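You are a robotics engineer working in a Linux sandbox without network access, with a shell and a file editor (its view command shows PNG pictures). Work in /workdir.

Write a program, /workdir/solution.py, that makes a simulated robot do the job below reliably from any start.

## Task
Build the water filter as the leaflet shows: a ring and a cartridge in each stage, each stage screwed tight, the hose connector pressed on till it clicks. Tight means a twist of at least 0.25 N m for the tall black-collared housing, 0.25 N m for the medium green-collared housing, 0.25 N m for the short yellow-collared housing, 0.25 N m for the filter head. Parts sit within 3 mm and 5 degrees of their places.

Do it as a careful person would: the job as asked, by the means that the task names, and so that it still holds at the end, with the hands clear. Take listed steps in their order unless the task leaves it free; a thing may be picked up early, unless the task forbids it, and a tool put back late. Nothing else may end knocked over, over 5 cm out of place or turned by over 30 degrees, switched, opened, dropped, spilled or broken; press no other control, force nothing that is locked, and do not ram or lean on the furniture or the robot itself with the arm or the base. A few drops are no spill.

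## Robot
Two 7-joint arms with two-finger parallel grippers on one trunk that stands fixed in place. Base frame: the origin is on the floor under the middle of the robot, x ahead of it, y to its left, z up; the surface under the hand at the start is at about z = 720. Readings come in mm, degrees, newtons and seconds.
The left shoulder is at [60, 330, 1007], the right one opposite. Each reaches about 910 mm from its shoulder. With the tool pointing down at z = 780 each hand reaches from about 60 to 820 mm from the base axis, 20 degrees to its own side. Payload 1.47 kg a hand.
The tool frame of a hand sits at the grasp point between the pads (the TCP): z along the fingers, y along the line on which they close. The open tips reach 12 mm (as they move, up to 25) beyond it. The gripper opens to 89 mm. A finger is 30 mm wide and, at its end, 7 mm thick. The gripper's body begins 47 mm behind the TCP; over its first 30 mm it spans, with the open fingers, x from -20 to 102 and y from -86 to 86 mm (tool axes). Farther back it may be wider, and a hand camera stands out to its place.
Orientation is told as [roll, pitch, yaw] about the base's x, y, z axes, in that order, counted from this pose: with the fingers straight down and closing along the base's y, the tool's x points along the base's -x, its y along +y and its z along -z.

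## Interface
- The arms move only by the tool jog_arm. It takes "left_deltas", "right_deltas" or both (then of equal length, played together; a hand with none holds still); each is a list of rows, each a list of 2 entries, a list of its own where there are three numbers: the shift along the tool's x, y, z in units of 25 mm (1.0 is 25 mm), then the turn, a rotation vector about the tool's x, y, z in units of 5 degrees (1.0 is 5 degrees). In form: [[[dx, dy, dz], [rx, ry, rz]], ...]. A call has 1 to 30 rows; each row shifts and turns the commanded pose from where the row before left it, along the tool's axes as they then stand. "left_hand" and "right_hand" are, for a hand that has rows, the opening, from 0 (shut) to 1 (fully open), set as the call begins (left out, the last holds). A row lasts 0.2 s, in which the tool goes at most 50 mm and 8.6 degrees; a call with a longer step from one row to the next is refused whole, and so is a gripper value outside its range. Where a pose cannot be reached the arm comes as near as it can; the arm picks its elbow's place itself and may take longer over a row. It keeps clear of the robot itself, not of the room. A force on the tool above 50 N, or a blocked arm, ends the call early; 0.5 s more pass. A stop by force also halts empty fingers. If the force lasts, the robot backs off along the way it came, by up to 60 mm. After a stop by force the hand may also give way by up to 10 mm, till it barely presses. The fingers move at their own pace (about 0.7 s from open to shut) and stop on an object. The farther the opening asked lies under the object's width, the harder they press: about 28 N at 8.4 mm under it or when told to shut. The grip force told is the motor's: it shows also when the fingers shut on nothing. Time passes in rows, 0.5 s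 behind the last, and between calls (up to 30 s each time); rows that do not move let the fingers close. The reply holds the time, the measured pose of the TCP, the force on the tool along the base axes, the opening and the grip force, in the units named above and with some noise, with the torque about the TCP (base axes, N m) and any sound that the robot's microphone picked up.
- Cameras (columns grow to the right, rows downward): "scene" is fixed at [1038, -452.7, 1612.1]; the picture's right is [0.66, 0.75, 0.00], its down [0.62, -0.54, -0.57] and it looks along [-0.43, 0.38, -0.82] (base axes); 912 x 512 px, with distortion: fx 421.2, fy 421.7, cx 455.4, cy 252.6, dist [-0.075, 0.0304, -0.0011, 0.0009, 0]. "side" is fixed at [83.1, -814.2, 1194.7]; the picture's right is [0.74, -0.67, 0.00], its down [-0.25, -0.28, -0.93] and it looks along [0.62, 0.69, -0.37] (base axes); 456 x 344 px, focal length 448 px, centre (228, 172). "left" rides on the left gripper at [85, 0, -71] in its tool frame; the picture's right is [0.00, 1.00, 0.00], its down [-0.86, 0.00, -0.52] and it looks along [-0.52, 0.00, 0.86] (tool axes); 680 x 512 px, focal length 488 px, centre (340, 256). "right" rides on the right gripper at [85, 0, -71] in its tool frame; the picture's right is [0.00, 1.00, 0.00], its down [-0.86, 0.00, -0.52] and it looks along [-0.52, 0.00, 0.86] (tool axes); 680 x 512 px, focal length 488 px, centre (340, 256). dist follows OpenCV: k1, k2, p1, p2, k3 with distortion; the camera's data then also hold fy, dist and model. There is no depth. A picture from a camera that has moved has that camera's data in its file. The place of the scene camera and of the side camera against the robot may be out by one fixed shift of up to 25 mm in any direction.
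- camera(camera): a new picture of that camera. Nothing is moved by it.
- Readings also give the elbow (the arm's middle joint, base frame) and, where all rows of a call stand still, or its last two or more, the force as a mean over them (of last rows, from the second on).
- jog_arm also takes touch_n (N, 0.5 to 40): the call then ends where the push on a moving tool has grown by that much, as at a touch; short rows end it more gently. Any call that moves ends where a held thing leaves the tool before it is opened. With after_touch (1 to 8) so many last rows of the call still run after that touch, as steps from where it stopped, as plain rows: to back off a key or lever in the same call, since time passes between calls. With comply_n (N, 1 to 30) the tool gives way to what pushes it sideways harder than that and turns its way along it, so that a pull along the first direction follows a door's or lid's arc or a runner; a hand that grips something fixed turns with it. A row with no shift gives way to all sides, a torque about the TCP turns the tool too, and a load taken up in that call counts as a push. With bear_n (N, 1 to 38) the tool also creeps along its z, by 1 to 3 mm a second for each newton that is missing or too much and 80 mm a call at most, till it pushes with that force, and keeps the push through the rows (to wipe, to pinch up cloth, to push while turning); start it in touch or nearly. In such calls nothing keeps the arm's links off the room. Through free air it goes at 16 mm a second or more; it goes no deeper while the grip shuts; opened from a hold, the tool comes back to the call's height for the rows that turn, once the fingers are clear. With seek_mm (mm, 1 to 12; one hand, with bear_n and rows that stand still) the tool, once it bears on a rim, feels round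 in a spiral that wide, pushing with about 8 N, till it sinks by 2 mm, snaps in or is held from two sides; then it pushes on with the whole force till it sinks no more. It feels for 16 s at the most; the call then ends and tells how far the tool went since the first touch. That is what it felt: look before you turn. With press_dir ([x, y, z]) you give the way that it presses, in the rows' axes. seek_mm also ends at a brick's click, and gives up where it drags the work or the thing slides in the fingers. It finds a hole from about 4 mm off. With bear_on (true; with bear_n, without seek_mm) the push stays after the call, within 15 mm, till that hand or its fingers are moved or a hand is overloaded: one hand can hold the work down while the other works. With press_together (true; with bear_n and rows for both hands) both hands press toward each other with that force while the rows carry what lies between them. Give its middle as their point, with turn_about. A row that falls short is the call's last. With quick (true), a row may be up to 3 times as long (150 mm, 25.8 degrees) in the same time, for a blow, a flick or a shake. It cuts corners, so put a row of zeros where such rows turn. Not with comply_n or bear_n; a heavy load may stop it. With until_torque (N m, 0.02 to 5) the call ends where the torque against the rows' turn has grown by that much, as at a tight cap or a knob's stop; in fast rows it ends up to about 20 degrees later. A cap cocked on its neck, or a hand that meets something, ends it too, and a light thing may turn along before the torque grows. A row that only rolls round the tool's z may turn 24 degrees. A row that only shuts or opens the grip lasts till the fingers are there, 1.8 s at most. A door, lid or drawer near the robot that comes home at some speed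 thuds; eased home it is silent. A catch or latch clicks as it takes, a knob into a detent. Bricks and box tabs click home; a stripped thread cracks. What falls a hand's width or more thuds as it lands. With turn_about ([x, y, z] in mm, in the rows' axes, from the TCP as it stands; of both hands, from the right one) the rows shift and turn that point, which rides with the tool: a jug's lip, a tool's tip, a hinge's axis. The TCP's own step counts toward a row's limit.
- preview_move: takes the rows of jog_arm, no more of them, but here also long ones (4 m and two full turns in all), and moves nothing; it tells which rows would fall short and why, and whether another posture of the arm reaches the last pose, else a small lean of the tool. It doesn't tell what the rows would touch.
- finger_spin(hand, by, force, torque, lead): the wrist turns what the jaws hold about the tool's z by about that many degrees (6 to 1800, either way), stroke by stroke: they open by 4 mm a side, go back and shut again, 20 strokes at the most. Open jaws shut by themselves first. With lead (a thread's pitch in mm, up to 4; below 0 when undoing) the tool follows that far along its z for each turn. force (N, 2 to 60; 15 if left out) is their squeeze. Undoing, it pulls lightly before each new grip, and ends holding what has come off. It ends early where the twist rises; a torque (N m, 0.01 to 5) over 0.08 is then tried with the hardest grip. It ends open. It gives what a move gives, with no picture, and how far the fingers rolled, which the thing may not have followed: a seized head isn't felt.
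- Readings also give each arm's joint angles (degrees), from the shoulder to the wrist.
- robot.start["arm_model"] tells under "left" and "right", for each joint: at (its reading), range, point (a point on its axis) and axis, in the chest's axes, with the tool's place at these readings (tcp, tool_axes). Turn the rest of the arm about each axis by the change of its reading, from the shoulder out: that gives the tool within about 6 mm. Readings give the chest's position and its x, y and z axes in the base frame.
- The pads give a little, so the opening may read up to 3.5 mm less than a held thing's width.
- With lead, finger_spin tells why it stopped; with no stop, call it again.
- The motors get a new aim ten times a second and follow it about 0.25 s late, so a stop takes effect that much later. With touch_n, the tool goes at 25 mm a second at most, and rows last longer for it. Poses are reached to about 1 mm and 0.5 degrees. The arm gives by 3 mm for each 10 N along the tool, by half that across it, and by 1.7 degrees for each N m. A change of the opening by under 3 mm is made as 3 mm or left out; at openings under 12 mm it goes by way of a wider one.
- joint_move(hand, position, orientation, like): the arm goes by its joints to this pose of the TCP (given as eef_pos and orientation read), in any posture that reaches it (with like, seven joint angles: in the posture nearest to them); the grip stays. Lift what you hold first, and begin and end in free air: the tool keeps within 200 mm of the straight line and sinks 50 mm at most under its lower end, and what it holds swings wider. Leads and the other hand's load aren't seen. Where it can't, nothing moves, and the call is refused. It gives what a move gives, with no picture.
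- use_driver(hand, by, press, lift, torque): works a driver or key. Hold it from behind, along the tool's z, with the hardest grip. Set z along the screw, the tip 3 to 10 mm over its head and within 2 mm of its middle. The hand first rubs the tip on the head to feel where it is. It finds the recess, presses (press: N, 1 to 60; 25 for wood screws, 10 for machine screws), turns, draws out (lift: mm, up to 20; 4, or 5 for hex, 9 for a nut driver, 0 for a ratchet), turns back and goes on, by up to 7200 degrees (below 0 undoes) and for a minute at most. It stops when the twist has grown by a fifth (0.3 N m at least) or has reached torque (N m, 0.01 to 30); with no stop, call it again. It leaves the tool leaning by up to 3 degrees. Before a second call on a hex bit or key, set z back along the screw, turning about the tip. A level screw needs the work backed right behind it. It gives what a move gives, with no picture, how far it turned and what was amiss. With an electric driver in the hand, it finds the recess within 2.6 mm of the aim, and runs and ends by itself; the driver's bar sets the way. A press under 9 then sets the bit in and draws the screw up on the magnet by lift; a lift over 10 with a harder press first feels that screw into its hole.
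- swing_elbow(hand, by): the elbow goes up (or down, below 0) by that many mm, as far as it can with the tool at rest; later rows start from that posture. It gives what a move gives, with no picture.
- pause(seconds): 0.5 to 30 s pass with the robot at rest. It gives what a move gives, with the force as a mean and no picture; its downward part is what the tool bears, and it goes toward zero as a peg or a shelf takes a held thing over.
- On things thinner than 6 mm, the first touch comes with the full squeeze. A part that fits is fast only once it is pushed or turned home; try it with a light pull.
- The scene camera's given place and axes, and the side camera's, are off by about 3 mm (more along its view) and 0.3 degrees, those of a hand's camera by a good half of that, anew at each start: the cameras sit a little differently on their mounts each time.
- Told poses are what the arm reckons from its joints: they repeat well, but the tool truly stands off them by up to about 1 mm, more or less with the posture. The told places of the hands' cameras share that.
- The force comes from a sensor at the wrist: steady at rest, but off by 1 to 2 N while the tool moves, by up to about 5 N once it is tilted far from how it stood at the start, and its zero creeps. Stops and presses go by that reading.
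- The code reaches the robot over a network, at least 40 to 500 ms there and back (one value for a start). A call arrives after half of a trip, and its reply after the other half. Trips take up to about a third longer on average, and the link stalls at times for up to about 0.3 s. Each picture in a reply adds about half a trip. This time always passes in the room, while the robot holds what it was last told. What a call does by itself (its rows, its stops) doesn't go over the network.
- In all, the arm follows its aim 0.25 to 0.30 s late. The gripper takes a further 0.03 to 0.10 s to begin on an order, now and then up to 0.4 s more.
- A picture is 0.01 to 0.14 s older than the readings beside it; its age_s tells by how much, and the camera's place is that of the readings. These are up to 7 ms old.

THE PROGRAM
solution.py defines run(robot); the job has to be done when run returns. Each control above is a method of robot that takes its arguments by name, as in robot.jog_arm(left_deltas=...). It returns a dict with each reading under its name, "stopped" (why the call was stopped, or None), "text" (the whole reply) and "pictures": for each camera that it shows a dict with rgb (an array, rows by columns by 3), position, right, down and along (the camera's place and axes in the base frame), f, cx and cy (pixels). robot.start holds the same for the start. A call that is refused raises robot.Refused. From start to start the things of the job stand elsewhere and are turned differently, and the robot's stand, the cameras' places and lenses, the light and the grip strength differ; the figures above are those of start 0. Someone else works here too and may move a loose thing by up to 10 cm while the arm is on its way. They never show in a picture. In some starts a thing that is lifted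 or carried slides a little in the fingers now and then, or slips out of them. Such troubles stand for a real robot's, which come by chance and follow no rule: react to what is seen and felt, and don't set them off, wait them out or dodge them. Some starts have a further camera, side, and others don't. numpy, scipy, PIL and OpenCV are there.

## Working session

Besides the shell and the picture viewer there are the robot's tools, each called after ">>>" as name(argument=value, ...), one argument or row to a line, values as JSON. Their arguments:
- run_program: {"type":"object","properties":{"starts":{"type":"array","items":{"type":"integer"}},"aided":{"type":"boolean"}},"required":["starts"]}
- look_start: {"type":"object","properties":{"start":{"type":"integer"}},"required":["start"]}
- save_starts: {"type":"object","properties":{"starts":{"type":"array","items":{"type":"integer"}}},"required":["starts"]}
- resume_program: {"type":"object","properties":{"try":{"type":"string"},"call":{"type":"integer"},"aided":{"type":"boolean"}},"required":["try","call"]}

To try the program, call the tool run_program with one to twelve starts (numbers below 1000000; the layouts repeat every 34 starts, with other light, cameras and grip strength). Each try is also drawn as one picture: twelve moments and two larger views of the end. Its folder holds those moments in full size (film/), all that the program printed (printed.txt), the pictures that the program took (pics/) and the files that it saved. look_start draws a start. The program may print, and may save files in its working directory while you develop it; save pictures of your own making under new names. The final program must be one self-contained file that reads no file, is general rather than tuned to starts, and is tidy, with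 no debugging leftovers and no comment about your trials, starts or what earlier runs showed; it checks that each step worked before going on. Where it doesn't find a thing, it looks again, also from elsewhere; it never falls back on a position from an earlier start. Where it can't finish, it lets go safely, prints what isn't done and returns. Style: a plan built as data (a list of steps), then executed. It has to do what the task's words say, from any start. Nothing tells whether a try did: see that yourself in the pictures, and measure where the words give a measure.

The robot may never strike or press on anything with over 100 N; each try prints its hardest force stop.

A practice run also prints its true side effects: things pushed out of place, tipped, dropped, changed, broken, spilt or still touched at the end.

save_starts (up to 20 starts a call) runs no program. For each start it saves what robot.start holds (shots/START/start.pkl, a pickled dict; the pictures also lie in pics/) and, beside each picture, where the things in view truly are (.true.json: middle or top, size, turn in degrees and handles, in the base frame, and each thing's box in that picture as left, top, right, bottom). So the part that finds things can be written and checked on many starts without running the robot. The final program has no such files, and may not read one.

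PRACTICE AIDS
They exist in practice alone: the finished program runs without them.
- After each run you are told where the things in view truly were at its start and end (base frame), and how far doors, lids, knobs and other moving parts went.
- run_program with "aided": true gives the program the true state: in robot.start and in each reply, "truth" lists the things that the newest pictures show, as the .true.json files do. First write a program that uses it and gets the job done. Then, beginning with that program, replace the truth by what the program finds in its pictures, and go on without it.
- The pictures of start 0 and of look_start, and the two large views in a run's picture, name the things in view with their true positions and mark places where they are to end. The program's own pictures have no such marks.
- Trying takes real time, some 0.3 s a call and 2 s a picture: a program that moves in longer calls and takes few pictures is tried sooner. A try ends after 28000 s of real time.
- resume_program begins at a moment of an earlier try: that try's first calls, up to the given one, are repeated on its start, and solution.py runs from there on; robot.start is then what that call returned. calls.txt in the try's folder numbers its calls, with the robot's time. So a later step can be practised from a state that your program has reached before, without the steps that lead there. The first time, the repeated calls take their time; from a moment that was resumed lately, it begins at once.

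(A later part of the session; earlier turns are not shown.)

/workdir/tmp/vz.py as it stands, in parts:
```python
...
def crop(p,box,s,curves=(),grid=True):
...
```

>>> run_program(
  starts=[125,126,127,128,129,130,131,132,133,134,135,136],
)

```text
start 125: the program ran to its end; ended at 1510 s after 841 calls; force stops 0; side effects: none; picture: runs/033_start125/film.png
truly, at the start (base frame, mm): filter foot middle [640.0, -21.0, 752.0], turned -82.0 degrees; sealing ring middle [563.0, -246.0, 739.0], turned -91.0 degrees; carbon cartridge middle [681.0, -166.0, 753.0], turned 109.0 degrees; sealing ring middle [562.0, -324.0, 739.0], turned -91.0 degrees; zeolite cartridge middle [631.0, -173.0, 749.0], turned -91.0 degrees; sealing ring middle [641.0, -248.0, 739.0], turned -91.0 degrees; felt cartridge middle [561.0, -171.0, 745.0], turned -91.0 degrees; sealing ring middle [640.0, -326.0, 739.0], turned -91.0 degrees; mesh cartridge middle [707.0, -249.0, 739.0], turned -91.0 degrees; tall black-collared housing middle [682.0, 226.0, 757.0], turned -90.0 degrees; medium green-collared housing middle [682.0, 134.0, 753.0], turned -90.0 degrees; short yellow-collared housing middle [592.0, 220.0, 749.0], turned -125.0 degrees; filter head middle [567.0, 115.0, 747.0], turned 41.0 degrees; hose connector middle [781.0, -319.0, 734.0], turned -147.0 degrees; cartridge board middle [629.0, -253.0, 728.0], turned -91.0 degrees; green housing tray middle [630.0, 180.0, 728.0], turned -90.0 degrees
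truly, at the end (base frame, mm): filter foot middle [399.0, -33.0, 752.0], turned -76.0 degrees; sealing ring middle [400.0, -32.0, 774.0], turned -65.0 degrees; carbon cartridge middle [399.0, -32.0, 801.0], turned 127.0 degrees; sealing ring middle [399.0, -32.0, 831.0], turned -67.0 degrees; zeolite cartridge middle [399.0, -32.0, 854.0], turned -76.0 degrees; sealing ring middle [400.0, -32.0, 881.0], turned -74.0 degrees; felt cartridge middle [399.0, -32.0, 900.0], turned -79.0 degrees; sealing ring middle [399.0, -32.0, 922.0], turned -69.0 degrees; mesh cartridge middle [400.0, -33.0, 935.0], turned -96.0 degrees; tall black-collared housing middle [399.0, -33.0, 809.0], turned -151.0 degrees; medium green-collared housing middle [399.0, -33.0, 862.0], turned -143.0 degrees; short yellow-collared housing middle [399.0, -33.0, 908.0], turned 175.0 degrees; filter head middle [399.0, -33.0, 947.0], turned 1.0 degrees; hose connector middle [399.0, -33.0, 976.0], turned -176.0 degrees; blue t-shirt middle [463.0, -556.0, 765.0], its own corners (two of the hem, then the upper outer ends) [[563.0, -600.0, 722.0], [530.0, -581.0, 721.0], [560.0, -516.0, 750.0], [560.0, -531.0, 724.0]], the middle of its top edge [405.0, -534.0, 798.0], 12% lying open; cartridge board middle [629.0, -254.0, 728.0], turned -91.0 degrees
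calibrate foot: the foot has moved
The tall housing is tight at 0.75 N m.
The medium housing is tight at 0.55 N m.
put short housing: the left arm was stopped: stopped in row 6 (left hand): the held thing left the tool; the commanded pose is now the measured one
The short housing is tight at 0.60 N m.
The head is tight at 0.52 N m.
The connector is home, with a click.
The filter is built.

start 126: the program ran to its end; ended at 1672 s after 818 calls; force stops 0; side effects: none; picture: runs/033_start126/film.png
truly, at the start (base frame, mm): filter foot middle [616.0, 65.0, 752.0], turned 100.0 degrees; sealing ring middle [562.0, -147.0, 739.0], turned -89.0 degrees; carbon cartridge middle [675.0, -67.0, 753.0], turned 0.0 degrees; sealing ring middle [563.0, -225.0, 739.0], turned -89.0 degrees; zeolite cartridge middle [627.0, -71.0, 749.0], turned -89.0 degrees; sealing ring middle [640.0, -146.0, 739.0], turned -89.0 degrees; felt cartridge middle [557.0, -73.0, 745.0], turned -89.0 degrees; sealing ring middle [641.0, -224.0, 739.0], turned -89.0 degrees; mesh cartridge middle [746.0, -193.0, 736.0], turned 96.0 degrees; tall black-collared housing middle [695.0, 338.0, 751.0], turned -116.0 degrees; medium green-collared housing middle [682.0, 234.0, 753.0], turned -90.0 degrees; short yellow-collared housing middle [578.0, 326.0, 749.0], turned -90.0 degrees; filter head middle [578.0, 234.0, 747.0], turned -90.0 degrees; hose connector middle [740.0, -241.0, 743.0], turned 38.0 degrees; green housing tray middle [630.0, 280.0, 728.0], turned -90.0 degrees; cartridge board middle [628.0, -151.0, 728.0], turned -89.0 degrees
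truly, at the end (base frame, mm): filter foot middle [399.0, 77.0, 752.0], turned 102.0 degrees; sealing ring middle [399.0, 77.0, 774.0], turned 79.0 degrees; carbon cartridge middle [399.0, 77.0, 801.0], turned 20.0 degrees; sealing ring middle [400.0, 76.0, 831.0], turned -62.0 degrees; zeolite cartridge middle [400.0, 77.0, 854.0], turned -71.0 degrees; sealing ring middle [400.0, 76.0, 881.0], turned -69.0 degrees; felt cartridge middle [400.0, 77.0, 900.0], turned -76.0 degrees; sealing ring middle [400.0, 77.0, 922.0], turned -63.0 degrees; tall black-collared housing middle [399.0, 77.0, 809.0], turned -109.0 degrees; medium green-collared housing middle [399.0, 77.0, 862.0], turned -144.0 degrees; short yellow-collared housing middle [399.0, 77.0, 908.0], turned -155.0 degrees; filter head middle [399.0, 77.0, 947.0], turned -140.0 degrees; hose connector middle [400.0, 77.0, 976.0], turned -31.0 degrees; blue t-shirt middle [464.0, -456.0, 765.0], its own corners (two of the hem, then the upper outer ends) [[563.0, -500.0, 722.0], [530.0, -481.0, 721.0], [560.0, -416.0, 750.0], [561.0, -431.0, 724.0]], the middle of its top edge [405.0, -434.0, 798.0], 12% lying open; green housing tray middle [630.0, 280.0, 728.0], turned -90.0 degrees
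The tall housing is tight at 0.61 N m.
The medium housing is tight at 0.61 N m.
The short housing is tight at 0.52 N m.
The head is tight at 0.61 N m.
The connector is home, with a click.
The filter is built.

start 127: the program ran to its end; ended at 1491 s after 845 calls; force stops 1, the hardest at 50 N; side effects: none; picture: runs/033_start127/film.png
truly, at the start (base frame, mm): filter foot middle [703.0, 133.0, 752.0], turned -7.0 degrees; sealing ring middle [614.0, -100.0, 739.0], turned -90.0 degrees; carbon cartridge middle [750.0, -25.0, 753.0], turned -90.0 degrees; sealing ring middle [614.0, -178.0, 739.0], turned -90.0 degrees; zeolite cartridge middle [680.0, -25.0, 749.0], turned -90.0 degrees; sealing ring middle [692.0, -100.0, 739.0], turned -90.0 degrees; felt cartridge middle [621.0, -17.0, 745.0], turned 77.0 degrees; sealing ring middle [692.0, -178.0, 739.0], turned -90.0 degrees; mesh cartridge middle [755.0, -162.0, 739.0], turned -116.0 degrees; tall black-collared housing middle [714.0, 388.0, 751.0], turned -100.0 degrees; medium green-collared housing middle [706.0, 268.0, 753.0], turned 171.0 degrees; short yellow-collared housing middle [628.0, 376.0, 749.0], turned -90.0 degrees; filter head middle [614.0, 272.0, 747.0], turned 32.0 degrees; hose connector middle [778.0, -254.0, 734.0], turned -91.0 degrees; blue t-shirt middle [513.0, -406.0, 765.0], its own corners (two of the hem, then the upper outer ends) [[613.0, -450.0, 722.0], [580.0, -431.0, 721.0], [610.0, -366.0, 750.0], [610.0, -381.0, 724.0]], the middle of its top edge [455.0, -384.0, 798.0], 12% lying open; green housing tray middle [680.0, 330.0, 728.0], turned -90.0 degrees
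truly, at the end (base frame, mm): filter foot middle [458.0, 76.0, 752.0], turned -11.0 degrees; sealing ring middle [458.0, 77.0, 774.0], turned 69.0 degrees; carbon cartridge middle [457.0, 77.0, 801.0], turned -105.0 degrees; sealing ring middle [458.0, 76.0, 831.0], turned -68.0 degrees; zeolite cartridge middle [458.0, 76.0, 854.0], turned -77.0 degrees; sealing ring middle [458.0, 77.0, 881.0], turned -80.0 degrees; felt cartridge middle [458.0, 77.0, 900.0], turned 79.0 degrees; sealing ring middle [458.0, 76.0, 922.0], turned -66.0 degrees; mesh cartridge middle [458.0, 77.0, 935.0], turned -95.0 degrees; tall black-collared housing middle [458.0, 76.0, 809.0], turned -159.0 degrees; medium green-collared housing middle [458.0, 76.0, 862.0], turned 121.0 degrees; short yellow-collared housing middle [458.0, 76.0, 908.0], turned -150.0 degrees; filter head middle [458.0, 76.0, 947.0], turned -12.0 degrees; hose connector middle [458.0, 76.0, 976.0], turned 89.0 degrees; blue t-shirt middle [513.0, -406.0, 765.0], its own corners (two of the hem, then the upper outer ends) [[613.0, -450.0, 722.0], [580.0, -431.0, 721.0], [610.0, -366.0, 750.0], [610.0, -381.0, 724.0]], the middle of its top edge [455.0, -384.0, 798.0], 12% lying open; green housing tray middle [680.0, 330.0, 728.0], turned -90.0 degrees
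The tall housing is tight at 0.70 N m.
The medium housing is tight at 0.56 N m.
The short housing is tight at 0.55 N m.
The head is tight at 0.59 N m.
The connector is home, with a click.
The filter is built.

start 128: the program ran to its end; ended at 1658 s after 851 calls; force stops 0; side effects: none; picture: runs/033_start128/film.png
truly, at the start (base frame, mm): filter foot middle [668.0, 37.0, 752.0], turned -92.0 degrees; sealing ring middle [557.0, -192.0, 739.0], turned -94.0 degrees; carbon cartridge middle [698.0, -126.0, 753.0], turned -94.0 degrees; sealing ring middle [552.0, -270.0, 739.0], turned -94.0 degrees; zeolite cartridge middle [628.0, -121.0, 749.0], turned -94.0 degrees; sealing ring middle [635.0, -197.0, 739.0], turned -94.0 degrees; felt cartridge middle [558.0, -117.0, 745.0], turned -94.0 degrees; sealing ring middle [630.0, -275.0, 739.0], turned -94.0 degrees; mesh cartridge middle [729.0, -224.0, 739.0], turned -3.0 degrees; tall black-collared housing middle [648.0, 275.0, 751.0], turned 61.0 degrees; medium green-collared housing middle [682.0, 184.0, 753.0], turned -90.0 degrees; short yellow-collared housing middle [551.0, 286.0, 749.0], turned 142.0 degrees; filter head middle [578.0, 184.0, 747.0], turned -90.0 degrees; hose connector middle [658.0, -370.0, 734.0], turned 45.0 degrees; cartridge board middle [623.0, -201.0, 728.0], turned -94.0 degrees; green housing tray middle [630.0, 230.0, 728.0], turned -90.0 degrees
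truly, at the end (base frame, mm): filter foot middle [391.0, 46.0, 752.0], turned -102.0 degrees; sealing ring middle [392.0, 46.0, 774.0], turned 75.0 degrees; carbon cartridge middle [391.0, 47.0, 801.0], turned -66.0 degrees; sealing ring middle [391.0, 46.0, 831.0], turned -67.0 degrees; zeolite cartridge middle [391.0, 46.0, 854.0], turned -80.0 degrees; sealing ring middle [391.0, 47.0, 881.0], turned -68.0 degrees; felt cartridge middle [391.0, 46.0, 900.0], turned -81.0 degrees; sealing ring middle [392.0, 46.0, 922.0], turned -67.0 degrees; mesh cartridge middle [391.0, 47.0, 935.0], turned 18.0 degrees; tall black-collared housing middle [391.0, 46.0, 809.0], turned -161.0 degrees; medium green-collared housing middle [391.0, 46.0, 862.0], turned -142.0 degrees; short yellow-collared housing middle [391.0, 46.0, 908.0], turned 81.0 degrees; filter head middle [391.0, 46.0, 947.0], turned -136.0 degrees; hose connector middle [391.0, 46.0, 976.0], turned 115.0 degrees; blue t-shirt middle [463.0, -506.0, 765.0], its own corners (two of the hem, then the upper outer ends) [[563.0, -550.0, 722.0], [530.0, -531.0, 721.0], [560.0, -466.0, 750.0], [560.0, -481.0, 724.0]], the middle of its top edge [405.0, -484.0, 798.0], 12% lying open; green housing tray middle [630.0, 230.0, 728.0], turned -90.0 degrees
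put tall housing: the hand met something over the tall housing
The tall housing is tight at 0.43 N m.
The medium housing is tight at 0.67 N m.
The short housing is tight at 0.50 N m.
The head is tight at 0.49 N m.
The connector is home, with a click.
The filter is built.

start 129: the program ran to its end; ended at 1534 s after 862 calls; force stops 1, the hardest at 50 N; side effects: none; picture: runs/033_start129/film.png
truly, at the start (base frame, mm): filter foot middle [624.0, 71.0, 752.0], turned -102.0 degrees; sealing ring middle [558.0, -150.0, 739.0], turned -94.0 degrees; carbon cartridge middle [699.0, -85.0, 753.0], turned -94.0 degrees; sealing ring middle [553.0, -228.0, 739.0], turned -94.0 degrees; zeolite cartridge middle [629.0, -80.0, 749.0], turned -94.0 degrees; sealing ring middle [636.0, -156.0, 739.0], turned -94.0 degrees; felt cartridge middle [561.0, -58.0, 745.0], turned 78.0 degrees; sealing ring middle [630.0, -233.0, 739.0], turned -94.0 degrees; mesh cartridge middle [702.0, -160.0, 739.0], turned -94.0 degrees; tall black-collared housing middle [696.0, 332.0, 751.0], turned 61.0 degrees; medium green-collared housing middle [682.0, 234.0, 753.0], turned -90.0 degrees; short yellow-collared housing middle [584.0, 349.0, 749.0], turned 11.0 degrees; filter head middle [578.0, 234.0, 747.0], turned -90.0 degrees; hose connector middle [802.0, -241.0, 734.0], turned -173.0 degrees; cartridge board middle [623.0, -160.0, 728.0], turned -94.0 degrees; green housing tray middle [630.0, 280.0, 728.0], turned -90.0 degrees
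truly, at the end (base frame, mm): filter foot middle [396.0, 70.0, 752.0], turned -103.0 degrees; sealing ring middle [397.0, 69.0, 774.0], turned 69.0 degrees; carbon cartridge middle [396.0, 70.0, 801.0], turned -74.0 degrees; sealing ring middle [396.0, 70.0, 831.0], turned -63.0 degrees; zeolite cartridge middle [396.0, 70.0, 854.0], turned -78.0 degrees; sealing ring middle [396.0, 70.0, 881.0], turned -90.0 degrees; felt cartridge middle [396.0, 70.0, 900.0], turned 91.0 degrees; sealing ring middle [397.0, 70.0, 922.0], turned -62.0 degrees; mesh cartridge middle [396.0, 70.0, 935.0], turned -69.0 degrees; tall black-collared housing middle [396.0, 70.0, 809.0], turned -155.0 degrees; medium green-collared housing middle [396.0, 70.0, 862.0], turned -144.0 degrees; short yellow-collared housing middle [396.0, 70.0, 908.0], turned 135.0 degrees; filter head middle [396.0, 70.0, 947.0], turned -139.0 degrees; hose connector middle [396.0, 69.0, 976.0], turned 49.0 degrees; blue t-shirt middle [463.0, -456.0, 765.0], its own corners (two of the hem, then the upper outer ends) [[563.0, -500.0, 722.0], [530.0, -481.0, 721.0], [560.0, -416.0, 750.0], [560.0, -431.0, 724.0]], the middle of its top edge [405.0, -434.0, 798.0], 12% lying open; green housing tray middle [630.0, 280.0, 728.0], turned -90.0 degrees
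The tall housing is tight at 0.93 N m.
The medium housing is tight at 0.68 N m.
put short housing: the left arm was stopped: stopped in row 8 (left hand): the held thing left the tool; the commanded pose is now the measured one
The short housing is tight at 0.64 N m.
The head is tight at 0.52 N m.
The connector is home, with a click.
The filter is built.

start 130: the program ran to its end; ended at 1548 s after 888 calls; force stops 0; side effects: none; picture: runs/033_start130/film.png
truly, at the start (base frame, mm): filter foot middle [621.0, 117.0, 752.0], turned -19.0 degrees; sealing ring middle [564.0, -100.0, 739.0], turned -90.0 degrees; carbon cartridge middle [677.0, -21.0, 753.0], turned 178.0 degrees; sealing ring middle [564.0, -178.0, 739.0], turned -90.0 degrees; zeolite cartridge middle [630.0, -25.0, 749.0], turned -90.0 degrees; sealing ring middle [642.0, -100.0, 739.0], turned -90.0 degrees; felt cartridge middle [560.0, -25.0, 745.0], turned -90.0 degrees; sealing ring middle [642.0, -178.0, 739.0], turned -90.0 degrees; mesh cartridge middle [750.0, -114.0, 735.0], turned 56.0 degrees; tall black-collared housing middle [680.0, 383.0, 757.0], turned -88.0 degrees; medium green-collared housing middle [683.0, 292.0, 753.0], turned -88.0 degrees; short yellow-collared housing middle [585.0, 369.0, 749.0], turned -102.0 degrees; filter head middle [597.0, 267.0, 747.0], turned 138.0 degrees; hose connector middle [737.0, -184.0, 743.0], turned 26.0 degrees; cartridge board middle [630.0, -105.0, 728.0], turned -90.0 degrees; blue t-shirt middle [463.0, -406.0, 765.0], its own corners (two of the hem, then the upper outer ends) [[563.0, -450.0, 722.0], [530.0, -431.0, 721.0], [560.0, -366.0, 750.0], [560.0, -381.0, 724.0]], the middle of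 its top edge [405.0, -384.0, 798.0], 12% lying open
truly, at the end (base frame, mm): filter foot middle [402.0, 77.0, 752.0], turned -11.0 degrees; sealing ring middle [403.0, 78.0, 774.0], turned 72.0 degrees; carbon cartridge middle [402.0, 78.0, 801.0], turned -162.0 degrees; sealing ring middle [401.0, 77.0, 831.0], turned -75.0 degrees; zeolite cartridge middle [402.0, 78.0, 854.0], turned -73.0 degrees; sealing ring middle [402.0, 77.0, 881.0], turned -82.0 degrees; felt cartridge middle [403.0, 78.0, 900.0], turned -88.0 degrees; sealing ring middle [402.0, 78.0, 922.0], turned -63.0 degrees; mesh cartridge middle [402.0, 77.0, 935.0], turned 16.0 degrees; tall black-collared housing middle [402.0, 77.0, 809.0], turned -147.0 degrees; medium green-collared housing middle [402.0, 77.0, 862.0], turned -141.0 degrees; short yellow-collared housing middle [402.0, 77.0, 908.0], turned -170.0 degrees; filter head middle [402.0, 77.0, 947.0], turned 88.0 degrees; hose connector middle [402.0, 77.0, 976.0], turned -31.0 degrees; blue t-shirt middle [463.0, -406.0, 765.0], its own corners (two of the hem, then the upper outer ends) [[563.0, -450.0, 722.0], [530.0, -431.0, 721.0], [560.0, -366.0, 750.0], [560.0, -381.0, 724.0]], the middle of its top edge [405.0, -384.0, 798.0], 12% lying open; green housing tray middle [630.0, 336.0, 728.0], turned -88.0 degrees
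The tall housing is tight at 0.53 N m.
The medium housing is tight at 0.42 N m.
The short housing is tight at 0.52 N m.
put mesh cartridge: the mesh cartridge caught on the rim
The head is tight at 0.60 N m.
The connector is home, with a click.
The filter is built.

start 131: the program ran to its end; ended at 1625 s after 901 calls; force stops 0; side effects: none; picture: runs/033_start131/film.png
truly, at the start (base frame, mm): filter foot middle [663.0, 116.0, 752.0], turned 114.0 degrees; sealing ring middle [614.0, -117.0, 739.0], turned -93.0 degrees; carbon cartridge middle [740.0, -40.0, 753.0], turned 38.0 degrees; sealing ring middle [609.0, -195.0, 739.0], turned -93.0 degrees; zeolite cartridge middle [684.0, -46.0, 749.0], turned -93.0 degrees; sealing ring middle [692.0, -122.0, 739.0], turned -93.0 degrees; felt cartridge middle [614.0, -42.0, 745.0], turned -93.0 degrees; sealing ring middle [687.0, -199.0, 739.0], turned -93.0 degrees; mesh cartridge middle [757.0, -126.0, 739.0], turned -93.0 degrees; tall black-collared housing middle [698.0, 375.0, 751.0], turned -69.0 degrees; medium green-collared housing middle [723.0, 262.0, 753.0], turned 4.0 degrees; short yellow-collared housing middle [628.0, 376.0, 749.0], turned -90.0 degrees; filter head middle [636.0, 261.0, 747.0], turned -167.0 degrees; hose connector middle [848.0, -188.0, 734.0], turned -153.0 degrees; blue t-shirt middle [513.0, -406.0, 765.0], its own corners (two of the hem, then the upper outer ends) [[613.0, -450.0, 722.0], [580.0, -431.0, 721.0], [610.0, -366.0, 750.0], [610.0, -381.0, 724.0]], the middle of its top edge [455.0, -384.0, 798.0], 12% lying open
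truly, at the end (base frame, mm): filter foot middle [450.0, 76.0, 752.0], turned 123.0 degrees; sealing ring middle [450.0, 76.0, 774.0], turned 67.0 degrees; carbon cartridge middle [450.0, 76.0, 801.0], turned 112.0 degrees; sealing ring middle [450.0, 77.0, 831.0], turned -71.0 degrees; zeolite cartridge middle [450.0, 76.0, 854.0], turned -81.0 degrees; sealing ring middle [450.0, 76.0, 881.0], turned -88.0 degrees; felt cartridge middle [450.0, 76.0, 900.0], turned -82.0 degrees; sealing ring middle [451.0, 76.0, 922.0], turned -64.0 degrees; mesh cartridge middle [450.0, 76.0, 935.0], turned 77.0 degrees; tall black-collared housing middle [450.0, 76.0, 809.0], turned -167.0 degrees; medium green-collared housing middle [450.0, 76.0, 862.0], turned -46.0 degrees; short yellow-collared housing middle [450.0, 76.0, 908.0], turned -151.0 degrees; filter head middle [450.0, 76.0, 947.0], turned 149.0 degrees; hose connector middle [450.0, 76.0, 976.0], turned 48.0 degrees; blue t-shirt middle [513.0, -406.0, 765.0], its own corners (two of the hem, then the upper outer ends) [[613.0, -450.0, 722.0], [580.0, -431.0, 721.0], [610.0, -366.0, 750.0], [610.0, -381.0, 724.0]], the middle of its top edge [455.0, -384.0, 798.0], 12% lying open; green housing tray middle [680.0, 330.0, 728.0], turned -90.0 degrees
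The tall housing is tight at 0.66 N m.
The medium housing is tight at 0.70 N m.
The short housing is tight at 0.59 N m.
put mesh cartridge: the right arm was stopped: stopped in row 6 (right hand): the held thing left the tool; the commanded pose is now the measured one
The head is tight at 0.56 N m.
press connector: the right arm was stopped: stopped in row 9 (right hand): the held thing left the tool; the commanded pose is now the measured one
The connector is home, with a click.
The filter is built.

start 132: the program ran to its end; ended at 1808 s after 947 calls; force stops 1, the hardest at 50 N; side effects: none; picture: runs/033_start132/film.png
truly, at the start (base frame, mm): filter foot middle [699.0, 76.0, 752.0], turned -88.0 degrees; sealing ring middle [614.0, -150.0, 739.0], turned -90.0 degrees; carbon cartridge middle [750.0, -75.0, 753.0], turned -90.0 degrees; sealing ring middle [614.0, -228.0, 739.0], turned -90.0 degrees; zeolite cartridge middle [680.0, -75.0, 749.0], turned -90.0 degrees; sealing ring middle [692.0, -150.0, 739.0], turned -90.0 degrees; felt cartridge middle [610.0, -75.0, 745.0], turned -90.0 degrees; sealing ring middle [692.0, -228.0, 739.0], turned -90.0 degrees; mesh cartridge middle [758.0, -150.0, 739.0], turned -90.0 degrees; tall black-collared housing middle [716.0, 323.0, 751.0], turned 102.0 degrees; medium green-collared housing middle [721.0, 211.0, 753.0], turned 119.0 degrees; short yellow-collared housing middle [628.0, 326.0, 749.0], turned -90.0 degrees; filter head middle [605.0, 251.0, 747.0], turned 19.0 degrees; hose connector middle [754.0, -198.0, 743.0], turned 159.0 degrees; cartridge board middle [680.0, -155.0, 728.0], turned -90.0 degrees; blue t-shirt middle [513.0, -456.0, 765.0], its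 own corners (two of the hem, then the upper outer ends) [[613.0, -500.0, 722.0], [580.0, -481.0, 721.0], [610.0, -416.0, 750.0], [610.0, -431.0, 724.0]], the middle of its top edge [455.0, -434.0, 798.0], 12% lying open
truly, at the end (base frame, mm): filter foot middle [444.0, 77.0, 752.0], turned -78.0 degrees; sealing ring middle [444.0, 78.0, 774.0], turned 82.0 degrees; carbon cartridge middle [444.0, 78.0, 801.0], turned -14.0 degrees; sealing ring middle [444.0, 77.0, 831.0], turned -63.0 degrees; zeolite cartridge middle [445.0, 78.0, 854.0], turned -77.0 degrees; sealing ring middle [444.0, 78.0, 881.0], turned -71.0 degrees; felt cartridge middle [445.0, 77.0, 900.0], turned -80.0 degrees; sealing ring middle [445.0, 77.0, 922.0], turned 34.0 degrees; mesh cartridge middle [445.0, 77.0, 935.0], turned 21.0 degrees; tall black-collared housing middle [444.0, 77.0, 809.0], turned -125.0 degrees; medium green-collared housing middle [444.0, 77.0, 862.0], turned 68.0 degrees; short yellow-collared housing middle [444.0, 77.0, 908.0], turned -153.0 degrees; filter head middle [444.0, 77.0, 947.0], turned -28.0 degrees; hose connector middle [445.0, 77.0, 976.0], turned -80.0 degrees; blue t-shirt middle [513.0, -456.0, 765.0], its own corners (two of the hem, then the upper outer ends) [[613.0, -500.0, 722.0], [580.0, -481.0, 721.0], [610.0, -416.0, 750.0], [610.0, -431.0, 724.0]], the middle of its top edge [455.0, -434.0, 798.0], 12% lying open; green housing tray middle [680.0, 280.0, 728.0], turned -90.0 degrees
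The tall housing is tight at 0.45 N m.
The medium housing is tight at 0.56 N m.
The short housing is tight at 0.50 N m.
lay ring: the ring has slipped out of the fingers
The head is tight at 0.55 N m.
press connector: the right arm was stopped: stopped in row 7 (right hand): the held thing left the tool; the commanded pose is now the measured one
The connector is home, with a click.
The filter is built.

start 133: the program ran to its end; ended at 1749 s after 946 calls; force stops 1, the hardest at 50 N; side effects: none; picture: runs/033_start133/film.png
truly, at the start (base frame, mm): filter foot middle [690.0, 177.0, 752.0], turned -95.0 degrees; sealing ring middle [614.0, -50.0, 739.0], turned -90.0 degrees; carbon cartridge middle [750.0, 25.0, 753.0], turned -90.0 degrees; sealing ring middle [614.0, -128.0, 739.0], turned -90.0 degrees; zeolite cartridge middle [680.0, 25.0, 749.0], turned -90.0 degrees; sealing ring middle [692.0, -50.0, 739.0], turned -90.0 degrees; felt cartridge middle [630.0, 43.0, 745.0], turned 13.0 degrees; sealing ring middle [692.0, -128.0, 739.0], turned -90.0 degrees; mesh cartridge middle [799.0, -55.0, 735.0], turned -33.0 degrees; tall black-collared housing middle [745.0, 422.0, 751.0], turned 21.0 degrees; medium green-collared housing middle [732.0, 341.0, 753.0], turned -86.0 degrees; short yellow-collared housing middle [639.0, 421.0, 749.0], turned -4.0 degrees; filter head middle [615.0, 313.0, 747.0], turned -101.0 degrees; hose connector middle [789.0, -120.0, 743.0], turned 40.0 degrees; blue t-shirt middle [514.0, -356.0, 765.0], its own corners (two of the hem, then the upper outer ends) [[613.0, -400.0, 722.0], [580.0, -381.0, 721.0], [610.0, -316.0, 750.0], [611.0, -331.0, 724.0]], the middle of its top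 edge [455.0, -334.0, 798.0], 12% lying open; green housing tray middle [677.0, 382.0, 728.0], turned -86.0 degrees
truly, at the end (base frame, mm): filter foot middle [455.0, 67.0, 752.0], turned -117.0 degrees; sealing ring middle [456.0, 68.0, 774.0], turned -91.0 degrees; carbon cartridge middle [455.0, 67.0, 801.0], turned -56.0 degrees; sealing ring middle [456.0, 67.0, 831.0], turned -89.0 degrees; zeolite cartridge middle [455.0, 67.0, 854.0], turned -128.0 degrees; sealing ring middle [455.0, 67.0, 881.0], turned -95.0 degrees; felt cartridge middle [455.0, 67.0, 900.0], turned -7.0 degrees; sealing ring middle [455.0, 67.0, 922.0], turned -68.0 degrees; mesh cartridge middle [455.0, 67.0, 935.0], turned 106.0 degrees; tall black-collared housing middle [455.0, 67.0, 809.0], turned -115.0 degrees; medium green-collared housing middle [455.0, 67.0, 862.0], turned -106.0 degrees; short yellow-collared housing middle [455.0, 67.0, 908.0], turned -26.0 degrees; filter head middle [455.0, 67.0, 947.0], turned -146.0 degrees; hose connector middle [455.0, 67.0, 976.0], turned -17.0 degrees; blue t-shirt middle [514.0, -356.0, 765.0], its own corners (two of the hem, then the upper outer ends) [[613.0, -400.0, 722.0], [580.0, -381.0, 721.0], [610.0, -316.0, 750.0], [611.0, -331.0, 724.0]], the middle of its top edge [455.0, -334.0, 798.0], 12% lying open; green housing tray middle [677.0, 382.0, 728.0], turned -86.0 degrees
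The tall housing is tight at 0.55 N m.
The medium housing is tight at 0.76 N m.
The short housing is tight at 0.57 N m.
put head: the head caught on the rim
The head is tight at 0.56 N m.
The connector is home, with a click.
The filter is built.

start 134: the program ran to its end; ended at 1421 s after 752 calls; force stops 0; side effects: none; picture: runs/033_start134/film.png
truly, at the start (base frame, mm): filter foot middle [634.0, 70.0, 752.0], turned -95.0 degrees; sealing ring middle [558.0, -164.0, 739.0], turned -90.0 degrees; carbon cartridge middle [694.0, -90.0, 753.0], turned -90.0 degrees; sealing ring middle [557.0, -242.0, 739.0], turned -90.0 degrees; zeolite cartridge middle [624.0, -89.0, 749.0], turned -90.0 degrees; sealing ring middle [636.0, -164.0, 739.0], turned -90.0 degrees; felt cartridge middle [554.0, -89.0, 745.0], turned -90.0 degrees; sealing ring middle [635.0, -242.0, 739.0], turned -90.0 degrees; mesh cartridge middle [702.0, -165.0, 739.0], turned -90.0 degrees; tall black-collared housing middle [682.0, 326.0, 757.0], turned -90.0 degrees; medium green-collared housing middle [682.0, 234.0, 753.0], turned -90.0 degrees; short yellow-collared housing middle [578.0, 326.0, 749.0], turned -90.0 degrees; filter head middle [556.0, 240.0, 747.0], turned 114.0 degrees; hose connector middle [701.0, -243.0, 752.0], turned -90.0 degrees; blue t-shirt middle [463.0, -456.0, 765.0], its own corners (two of the hem, then the upper outer ends) [[563.0, -500.0, 722.0], [530.0, -481.0, 721.0], [560.0, -416.0, 750.0], [560.0, -431.0, 724.0]], the middle of its top edge [405.0, -434.0, 798.0], 12% lying open; green housing tray middle [630.0, 280.0, 728.0], turned -90.0 degrees
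truly, at the end (base frame, mm): filter foot middle [396.0, 75.0, 752.0], turned -102.0 degrees; sealing ring middle [397.0, 76.0, 774.0], turned 65.0 degrees; carbon cartridge middle [396.0, 76.0, 801.0], turned -71.0 degrees; sealing ring middle [397.0, 75.0, 831.0], turned -50.0 degrees; zeolite cartridge middle [396.0, 76.0, 854.0], turned -75.0 degrees; sealing ring middle [396.0, 75.0, 881.0], turned -76.0 degrees; felt cartridge middle [396.0, 75.0, 900.0], turned -76.0 degrees; sealing ring middle [396.0, 75.0, 922.0], turned -62.0 degrees; mesh cartridge middle [396.0, 76.0, 935.0], turned -86.0 degrees; tall black-collared housing middle [396.0, 75.0, 809.0], turned -147.0 degrees; medium green-collared housing middle [396.0, 75.0, 862.0], turned -145.0 degrees; short yellow-collared housing middle [396.0, 75.0, 908.0], turned -155.0 degrees; filter head middle [396.0, 75.0, 947.0], turned 124.0 degrees; hose connector middle [396.0, 75.0, 976.0], turned -31.0 degrees; blue t-shirt middle [463.0, -456.0, 765.0], its own corners (two of the hem, then the upper outer ends) [[563.0, -500.0, 722.0], [530.0, -481.0, 721.0], [560.0, -416.0, 750.0], [560.0, -431.0, 724.0]], the middle of its top edge [405.0, -434.0, 798.0], 12% lying open; green housing tray middle [630.0, 280.0, 728.0], turned -90.0 degrees
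put tall housing: the left arm was stopped: stopped in row 6 (left hand): the held thing left the tool; the commanded pose is now the measured one
The tall housing is tight at 0.64 N m.
The medium housing is tight at 0.70 N m.
The short housing is tight at 0.52 N m.
The head is tight at 0.53 N m.
The connector is home, with a click.
The filter is built.

start 135: the program ran to its end; ended at 1991 s after 955 calls; force stops 3, the hardest at 50 N; side effects: none; picture: runs/033_start135/film.png
truly, at the start (base frame, mm): filter foot middle [642.0, 128.0, 752.0], turned -101.0 degrees; sealing ring middle [564.0, -100.0, 739.0], turned -90.0 degrees; carbon cartridge middle [689.0, -23.0, 753.0], turned -98.0 degrees; sealing ring middle [564.0, -178.0, 739.0], turned -90.0 degrees; zeolite cartridge middle [628.0, -9.0, 749.0], turned -24.0 degrees; sealing ring middle [642.0, -100.0, 739.0], turned -90.0 degrees; felt cartridge middle [560.0, -25.0, 745.0], turned -90.0 degrees; sealing ring middle [642.0, -178.0, 739.0], turned -90.0 degrees; mesh cartridge middle [708.0, -100.0, 739.0], turned -90.0 degrees; tall black-collared housing middle [677.0, 379.0, 751.0], turned -160.0 degrees; medium green-collared housing middle [669.0, 266.0, 753.0], turned -5.0 degrees; short yellow-collared housing middle [569.0, 394.0, 749.0], turned -15.0 degrees; filter head middle [582.0, 280.0, 747.0], turned -90.0 degrees; hose connector middle [808.0, -211.0, 733.0], turned 178.0 degrees; cartridge board middle [630.0, -105.0, 728.0], turned -90.0 degrees; green housing tray middle [634.0, 326.0, 728.0], turned -90.0 degrees
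truly, at the end (base frame, mm): filter foot middle [398.0, 75.0, 752.0], turned -103.0 degrees; sealing ring middle [398.0, 74.0, 774.0], turned 72.0 degrees; carbon cartridge middle [398.0, 75.0, 801.0], turned -80.0 degrees; sealing ring middle [397.0, 74.0, 831.0], turned -69.0 degrees; zeolite cartridge middle [398.0, 75.0, 854.0], turned -20.0 degrees; sealing ring middle [398.0, 74.0, 881.0], turned -62.0 degrees; felt cartridge middle [398.0, 75.0, 900.0], turned -79.0 degrees; sealing ring middle [397.0, 75.0, 922.0], turned -63.0 degrees; mesh cartridge middle [397.0, 74.0, 935.0], turned -72.0 degrees; tall black-collared housing middle [398.0, 75.0, 809.0], turned -132.0 degrees; medium green-collared housing middle [398.0, 75.0, 862.0], turned -58.0 degrees; short yellow-collared housing middle [398.0, 75.0, 908.0], turned -94.0 degrees; filter head middle [398.0, 75.0, 947.0], turned -138.0 degrees; hose connector middle [398.0, 75.0, 976.0], turned -86.0 degrees; blue t-shirt middle [463.0, -406.0, 765.0], its own corners (two of the hem, then the upper outer ends) [[563.0, -450.0, 722.0], [530.0, -431.0, 721.0], [560.0, -366.0, 750.0], [560.0, -381.0, 724.0]], the middle of its top edge [405.0, -384.0, 798.0], 12% lying open; green housing tray middle [634.0, 326.0, 728.0], turned -90.0 degrees
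calibrate foot: the foot has moved
The tall housing is tight at 0.83 N m.
The medium housing is tight at 0.60 N m.
lay ring: the right arm was stopped: stopped in row 4 (right hand): the held thing left the tool; the commanded pose is now the measured one
The short housing is tight at 0.50 N m.
The head is tight at 0.50 N m.
The connector is home, with a click.
The filter is built.

start 136: the program ran to its end; ended at 1526 s after 797 calls; force stops 0; side effects: none; picture: runs/033_start136/film.png
truly, at the start (base frame, mm): filter foot middle [666.0, 36.0, 752.0], turned -85.0 degrees; sealing ring middle [562.0, -196.0, 739.0], turned -91.0 degrees; carbon cartridge middle [700.0, -125.0, 753.0], turned -91.0 degrees; sealing ring middle [560.0, -274.0, 739.0], turned -91.0 degrees; zeolite cartridge middle [626.0, -109.0, 749.0], turned -110.0 degrees; sealing ring middle [640.0, -198.0, 739.0], turned -91.0 degrees; felt cartridge middle [560.0, -121.0, 745.0], turned -91.0 degrees; sealing ring middle [638.0, -276.0, 739.0], turned -91.0 degrees; mesh cartridge middle [706.0, -200.0, 739.0], turned -91.0 degrees; tall black-collared housing middle [705.0, 273.0, 751.0], turned 167.0 degrees; medium green-collared housing middle [682.0, 184.0, 753.0], turned -90.0 degrees; short yellow-collared housing middle [574.0, 296.0, 749.0], turned -102.0 degrees; filter head middle [578.0, 184.0, 747.0], turned -90.0 degrees; hose connector middle [794.0, -342.0, 734.0], turned 138.0 degrees; cartridge board middle [627.0, -203.0, 728.0], turned -91.0 degrees; green housing tray middle [630.0, 230.0, 728.0], turned -90.0 degrees
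truly, at the end (base frame, mm): filter foot middle [403.0, 53.0, 752.0], turned -78.0 degrees; sealing ring middle [403.0, 53.0, 774.0], turned 78.0 degrees; carbon cartridge middle [402.0, 53.0, 801.0], turned -64.0 degrees; sealing ring middle [402.0, 53.0, 831.0], turned -61.0 degrees; zeolite cartridge middle [402.0, 54.0, 854.0], turned -96.0 degrees; sealing ring middle [403.0, 54.0, 881.0], turned -64.0 degrees; felt cartridge middle [403.0, 54.0, 900.0], turned -76.0 degrees; sealing ring middle [403.0, 54.0, 922.0], turned -63.0 degrees; mesh cartridge middle [402.0, 53.0, 935.0], turned -88.0 degrees; tall black-collared housing middle [403.0, 53.0, 809.0], turned -124.0 degrees; medium green-collared housing middle [403.0, 53.0, 862.0], turned -135.0 degrees; short yellow-collared housing middle [403.0, 53.0, 908.0], turned -157.0 degrees; filter head middle [403.0, 53.0, 947.0], turned -144.0 degrees; hose connector middle [403.0, 53.0, 976.0], turned 74.0 degrees; blue t-shirt middle [463.0, -506.0, 765.0], its own corners (two of the hem, then the upper outer ends) [[563.0, -550.0, 722.0], [530.0, -531.0, 721.0], [560.0, -466.0, 750.0], [560.0, -481.0, 724.0]], the middle of its top edge [405.0, -484.0, 798.0], 12% lying open; green housing tray middle [630.0, 230.0, 728.0], turned -90.0 degrees
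The tall housing is tight at 0.63 N m.
The medium housing is tight at 0.57 N m.
The short housing is tight at 0.49 N m.
The head is tight at 0.44 N m.
The connector is home, with a click.
The filter is built.
```

```bash
cd /workdir; cp -r dev dev_033; ls runs/033_start126 runs/033_start126/film; ls runs/033_start126/pics | wc -l; ls runs/033_start126/pics | tail -30; grep -n -i "force\|stopped" runs/033_start135/calls.txt | cut -c1-260 | head -30; head -5 runs/033_start135/calls.txt | cut -c1-200
```

```text
runs/033_start126:
calls.txt
film
film.png
pics
printed.txt
solution.py

runs/033_start126/film:
00_0s.png
01_46s.png
02_130s.png
03_196s.png
04_275s.png
05_384s.png
06_602s.png
07_830s.png
08_1027s.png
09_1200s.png
10_1477s.png
11_1672s.png
310
791_right.json
791_right.png
796_right.json
796_right.png
799_right.json
799_right.png
809_right.json
809_right.png
811_right.json
811_right.png
817_right.json
817_right.png
822_right.json
822_right.png
824_right.json
824_right.png
833_right.json
833_right.png
835_right.json
835_right.png
839_right.json
839_right.png
844_right.json
844_right.png
846_right.json
846_right.png
873_right.json
873_right.png
875_right.json
875_right.png
1 6.2 s joint_move
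2 8.5 s joint_move
3 15.5 s jog_arm
4 19.0 s jog_arm
5 19.4 s camera
```

View /workdir/runs/033_start126/film.png

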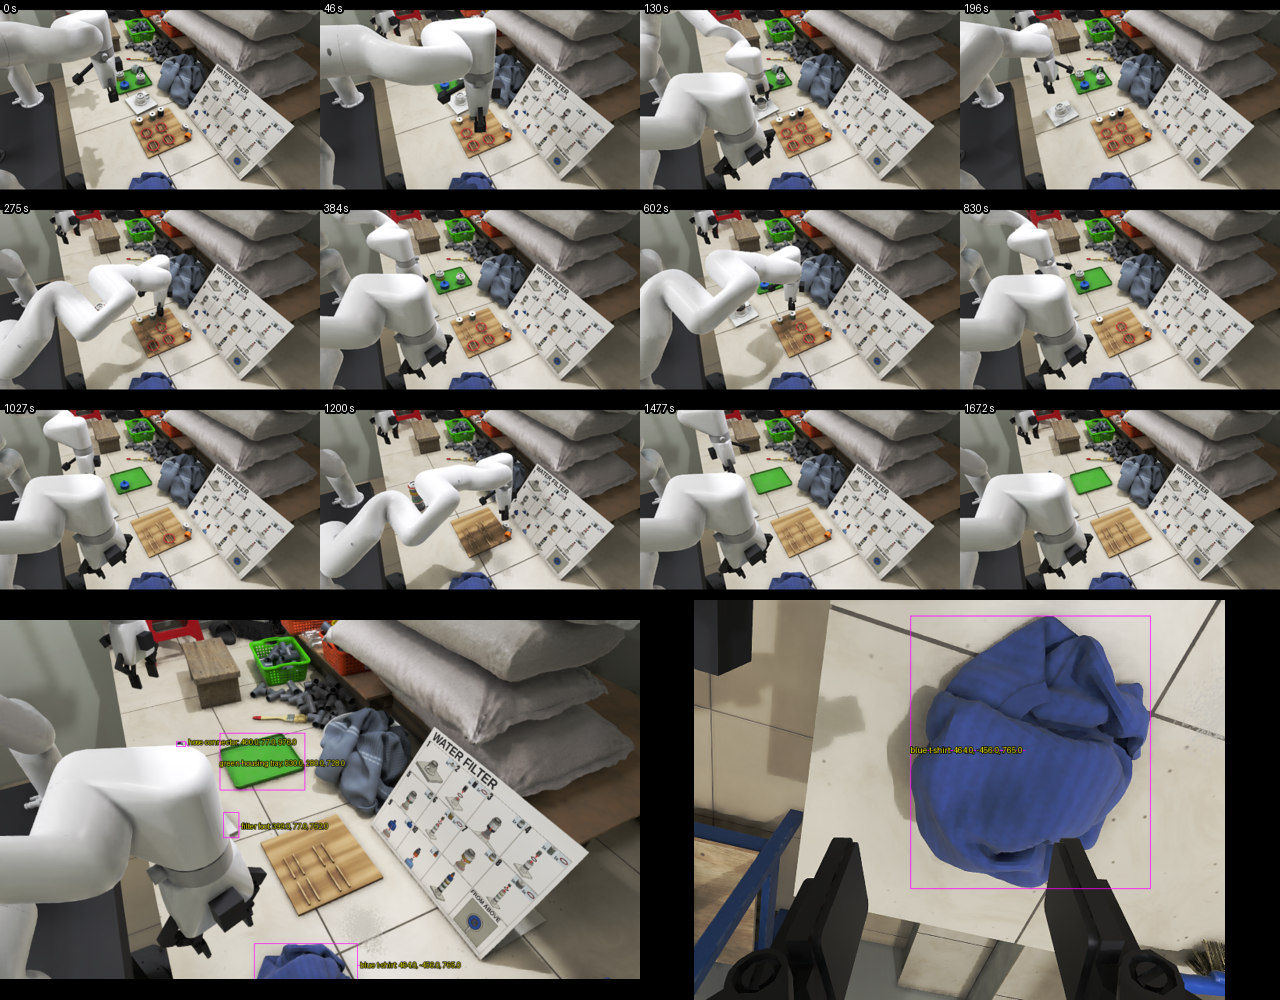

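```bash
cd /workdir; python3 - <<'E'
import glob,os,re
from PIL import Image, ImageDraw
calls={int(l.split()[0]):l.split()[1] for l in open('runs/033_start126/calls.txt') if l.strip()}
fs=sorted(glob.glob('runs/033_start126/pics/*.png'),key=lambda f:int(os.path.basename(f).split('_')[0]))
print(len(fs),[os.path.basename(f) for f in fs[-45:]])
sel=fs[-36:]
W,H=227,171
im=Image.new('RGB',(W*6,H*6))
for i,f in enumerate(sel):
    p=Image.open(f).convert('RGB').resize((W,H)); ImageDraw.Draw(p).text((2,2),os.path.basename(f),fill=(255,255,0))
    im.paste(p,(i%6*W,i//6*H))
im.save('tmp/v126.png')
E
grep -c . runs/033_start135/calls.txt; grep -v " s \(jog_arm\|camera\|joint_move\)$" runs/033_start135/calls.txt | head
```

```text
155 ['611_right.png', '618_right.png', '620_right.png', '629_right.png', '631_right.png', '633_right.png', '636_right.png', '641_right.png', '649_right.png', '651_right.png', '660_right.png', '662_right.png', '666_right.png', '672_right.png', '674_right.png', '684_right.png', '686_right.png', '690_left.png', '692_left.png', '697_left.png', '702_left.png', '704_left.png', '715_left.png', '717_left.png', '719_left.png', '721_left.png', '779_left.png', '781_left.png', '784_right.png', '786_right.png', '791_right.png', '796_right.png', '799_right.png', '809_right.png', '811_right.png', '817_right.png', '822_right.png', '824_right.png', '833_right.png', '835_right.png', '839_right.png', '844_right.png', '846_right.png', '873_right.png', '875_right.png']
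955
```

View /workdir/tmp/v126.png

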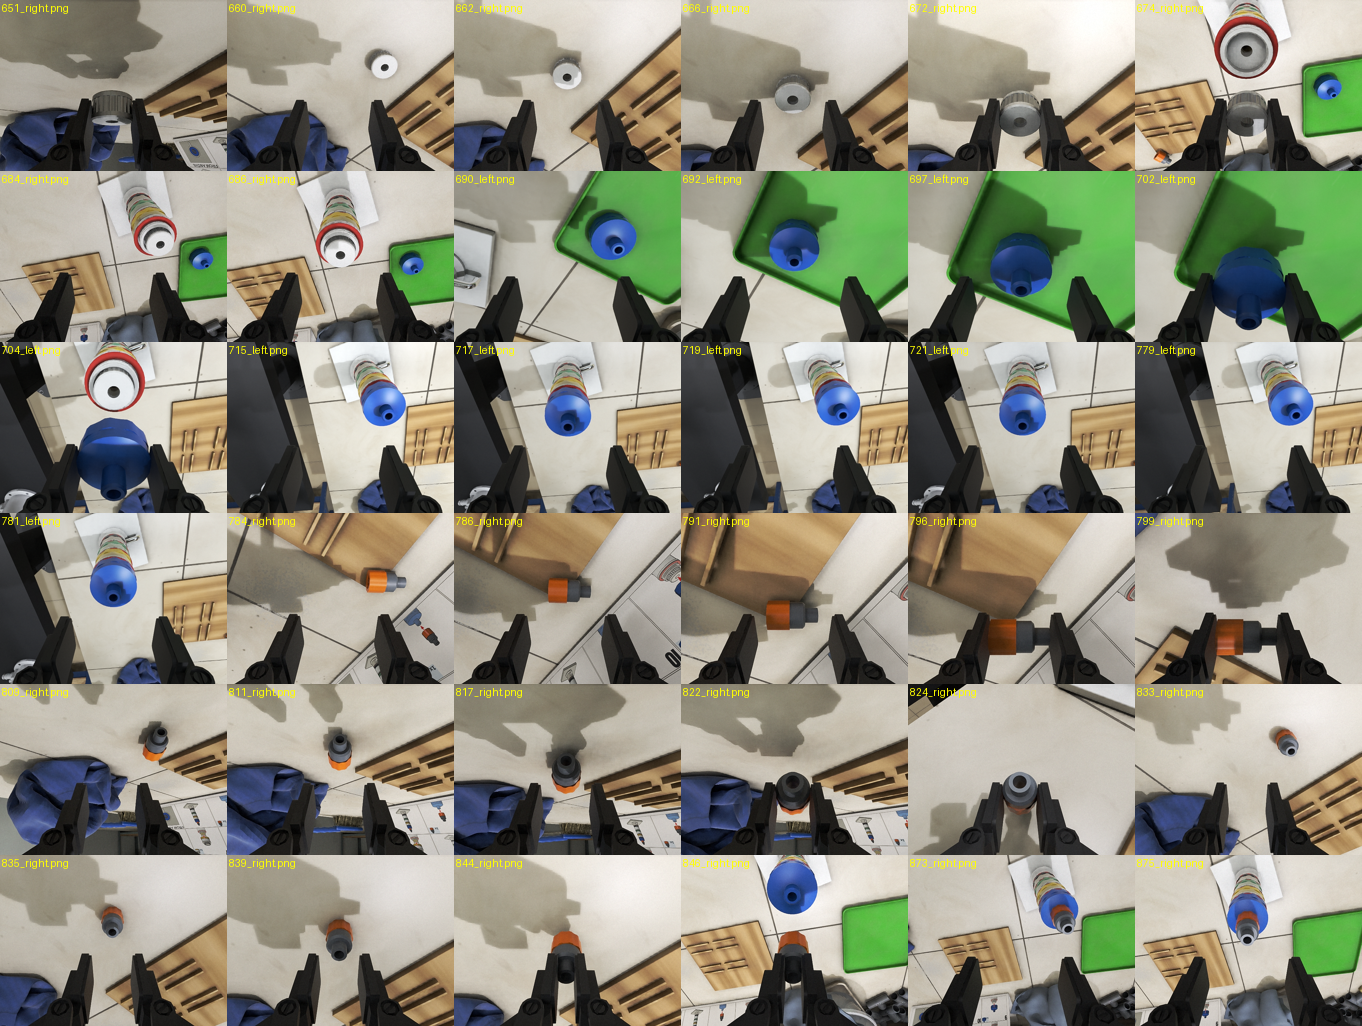

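```bash
cd /workdir; cat > tmp/last.py <<'E'
import glob,os,sys
from PIL import Image, ImageDraw
ds=sorted(glob.glob(f'runs/{sys.argv[1]}_*'))
W,H=340,256
im=Image.new('RGB',(W*4,H*3))
for i,d in enumerate(ds):
    fs=sorted(glob.glob(d+'/pics/*.png'),key=lambda f:int(os.path.basename(f).split('_')[0]))
    p=Image.open(fs[-2]).convert('RGB').crop((300,0,680,286)).resize((W,H)) if 0 else Image.open(fs[-2]).convert('RGB').resize((W,H))
    ImageDraw.Draw(p).text((2,2),os.path.basename(d),fill=(255,0,255))
    im.paste(p,(i%4*W,i//4*H))
im.save('tmp/last.png')
E
python3 tmp/last.py 033
python3 - <<'E'
import glob,os
from PIL import Image, ImageDraw
W,H=227,171
im=Image.new('RGB',(W*6,H*6))
for k,s in enumerate((125,135)):
    fs=sorted(glob.glob(f'/workdir/runs/033_start{s}/pics/*.png'),key=lambda f:int(os.path.basename(f).split('_')[0]))
    print(s,[os.path.basename(f)[:-4] for f in fs[:50]])
    off=17 if s==125 else 19
    for i,f in enumerate(fs[off:off+18]):
        p=Image.open(f).convert('RGB').resize((W,H)); ImageDraw.Draw(p).text((2,2),f'{s} '+os.path.basename(f),fill=(255,0,255))
        im.paste(p,(i%6*W,(i//6+3*k)*H))
im.save('/workdir/tmp/vcal.png')
E
```

```text
125 ['000_scene', '000_left', '000_right', '000_side', '007_left', '010_left', '012_left', '018_right', '020_right', '023_right', '026_right', '028_right', '033_right', '044_right', '046_right', '052_right', '063_right', '065_right', '068_right', '070_right', '073_right', '075_right', '078_right', '083_left', '086_left', '088_left', '090_left', '093_left', '097_left', '104_right', '106_right', '112_right', '121_right', '123_right', '126_right', '128_right', '130_right', '132_right', '135_right', '140_left', '142_left', '144_left', '146_left', '149_left', '155_right', '157_right', '162_right', '170_right',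 '172_right', '182_right']
135 ['000_scene', '000_left', '000_right', '000_side', '007_left', '010_left', '012_left', '018_right', '020_right', '023_right', '027_left', '030_left', '035_left', '046_left', '048_left', '053_left', '064_left', '066_left', '072_left', '082_left', '084_left', '087_left', '089_left', '091_left', '094_left', '096_left', '100_left', '104_left', '107_left', '111_left', '121_left', '124_left', '129_left', '139_left', '142_left', '148_left', '158_left', '160_left', '166_left', '176_left', '178_left', '184_left', '193_left', '195_left', '199_left', '208_left', '210_left', '212_left', '214_left', '217_left']
```

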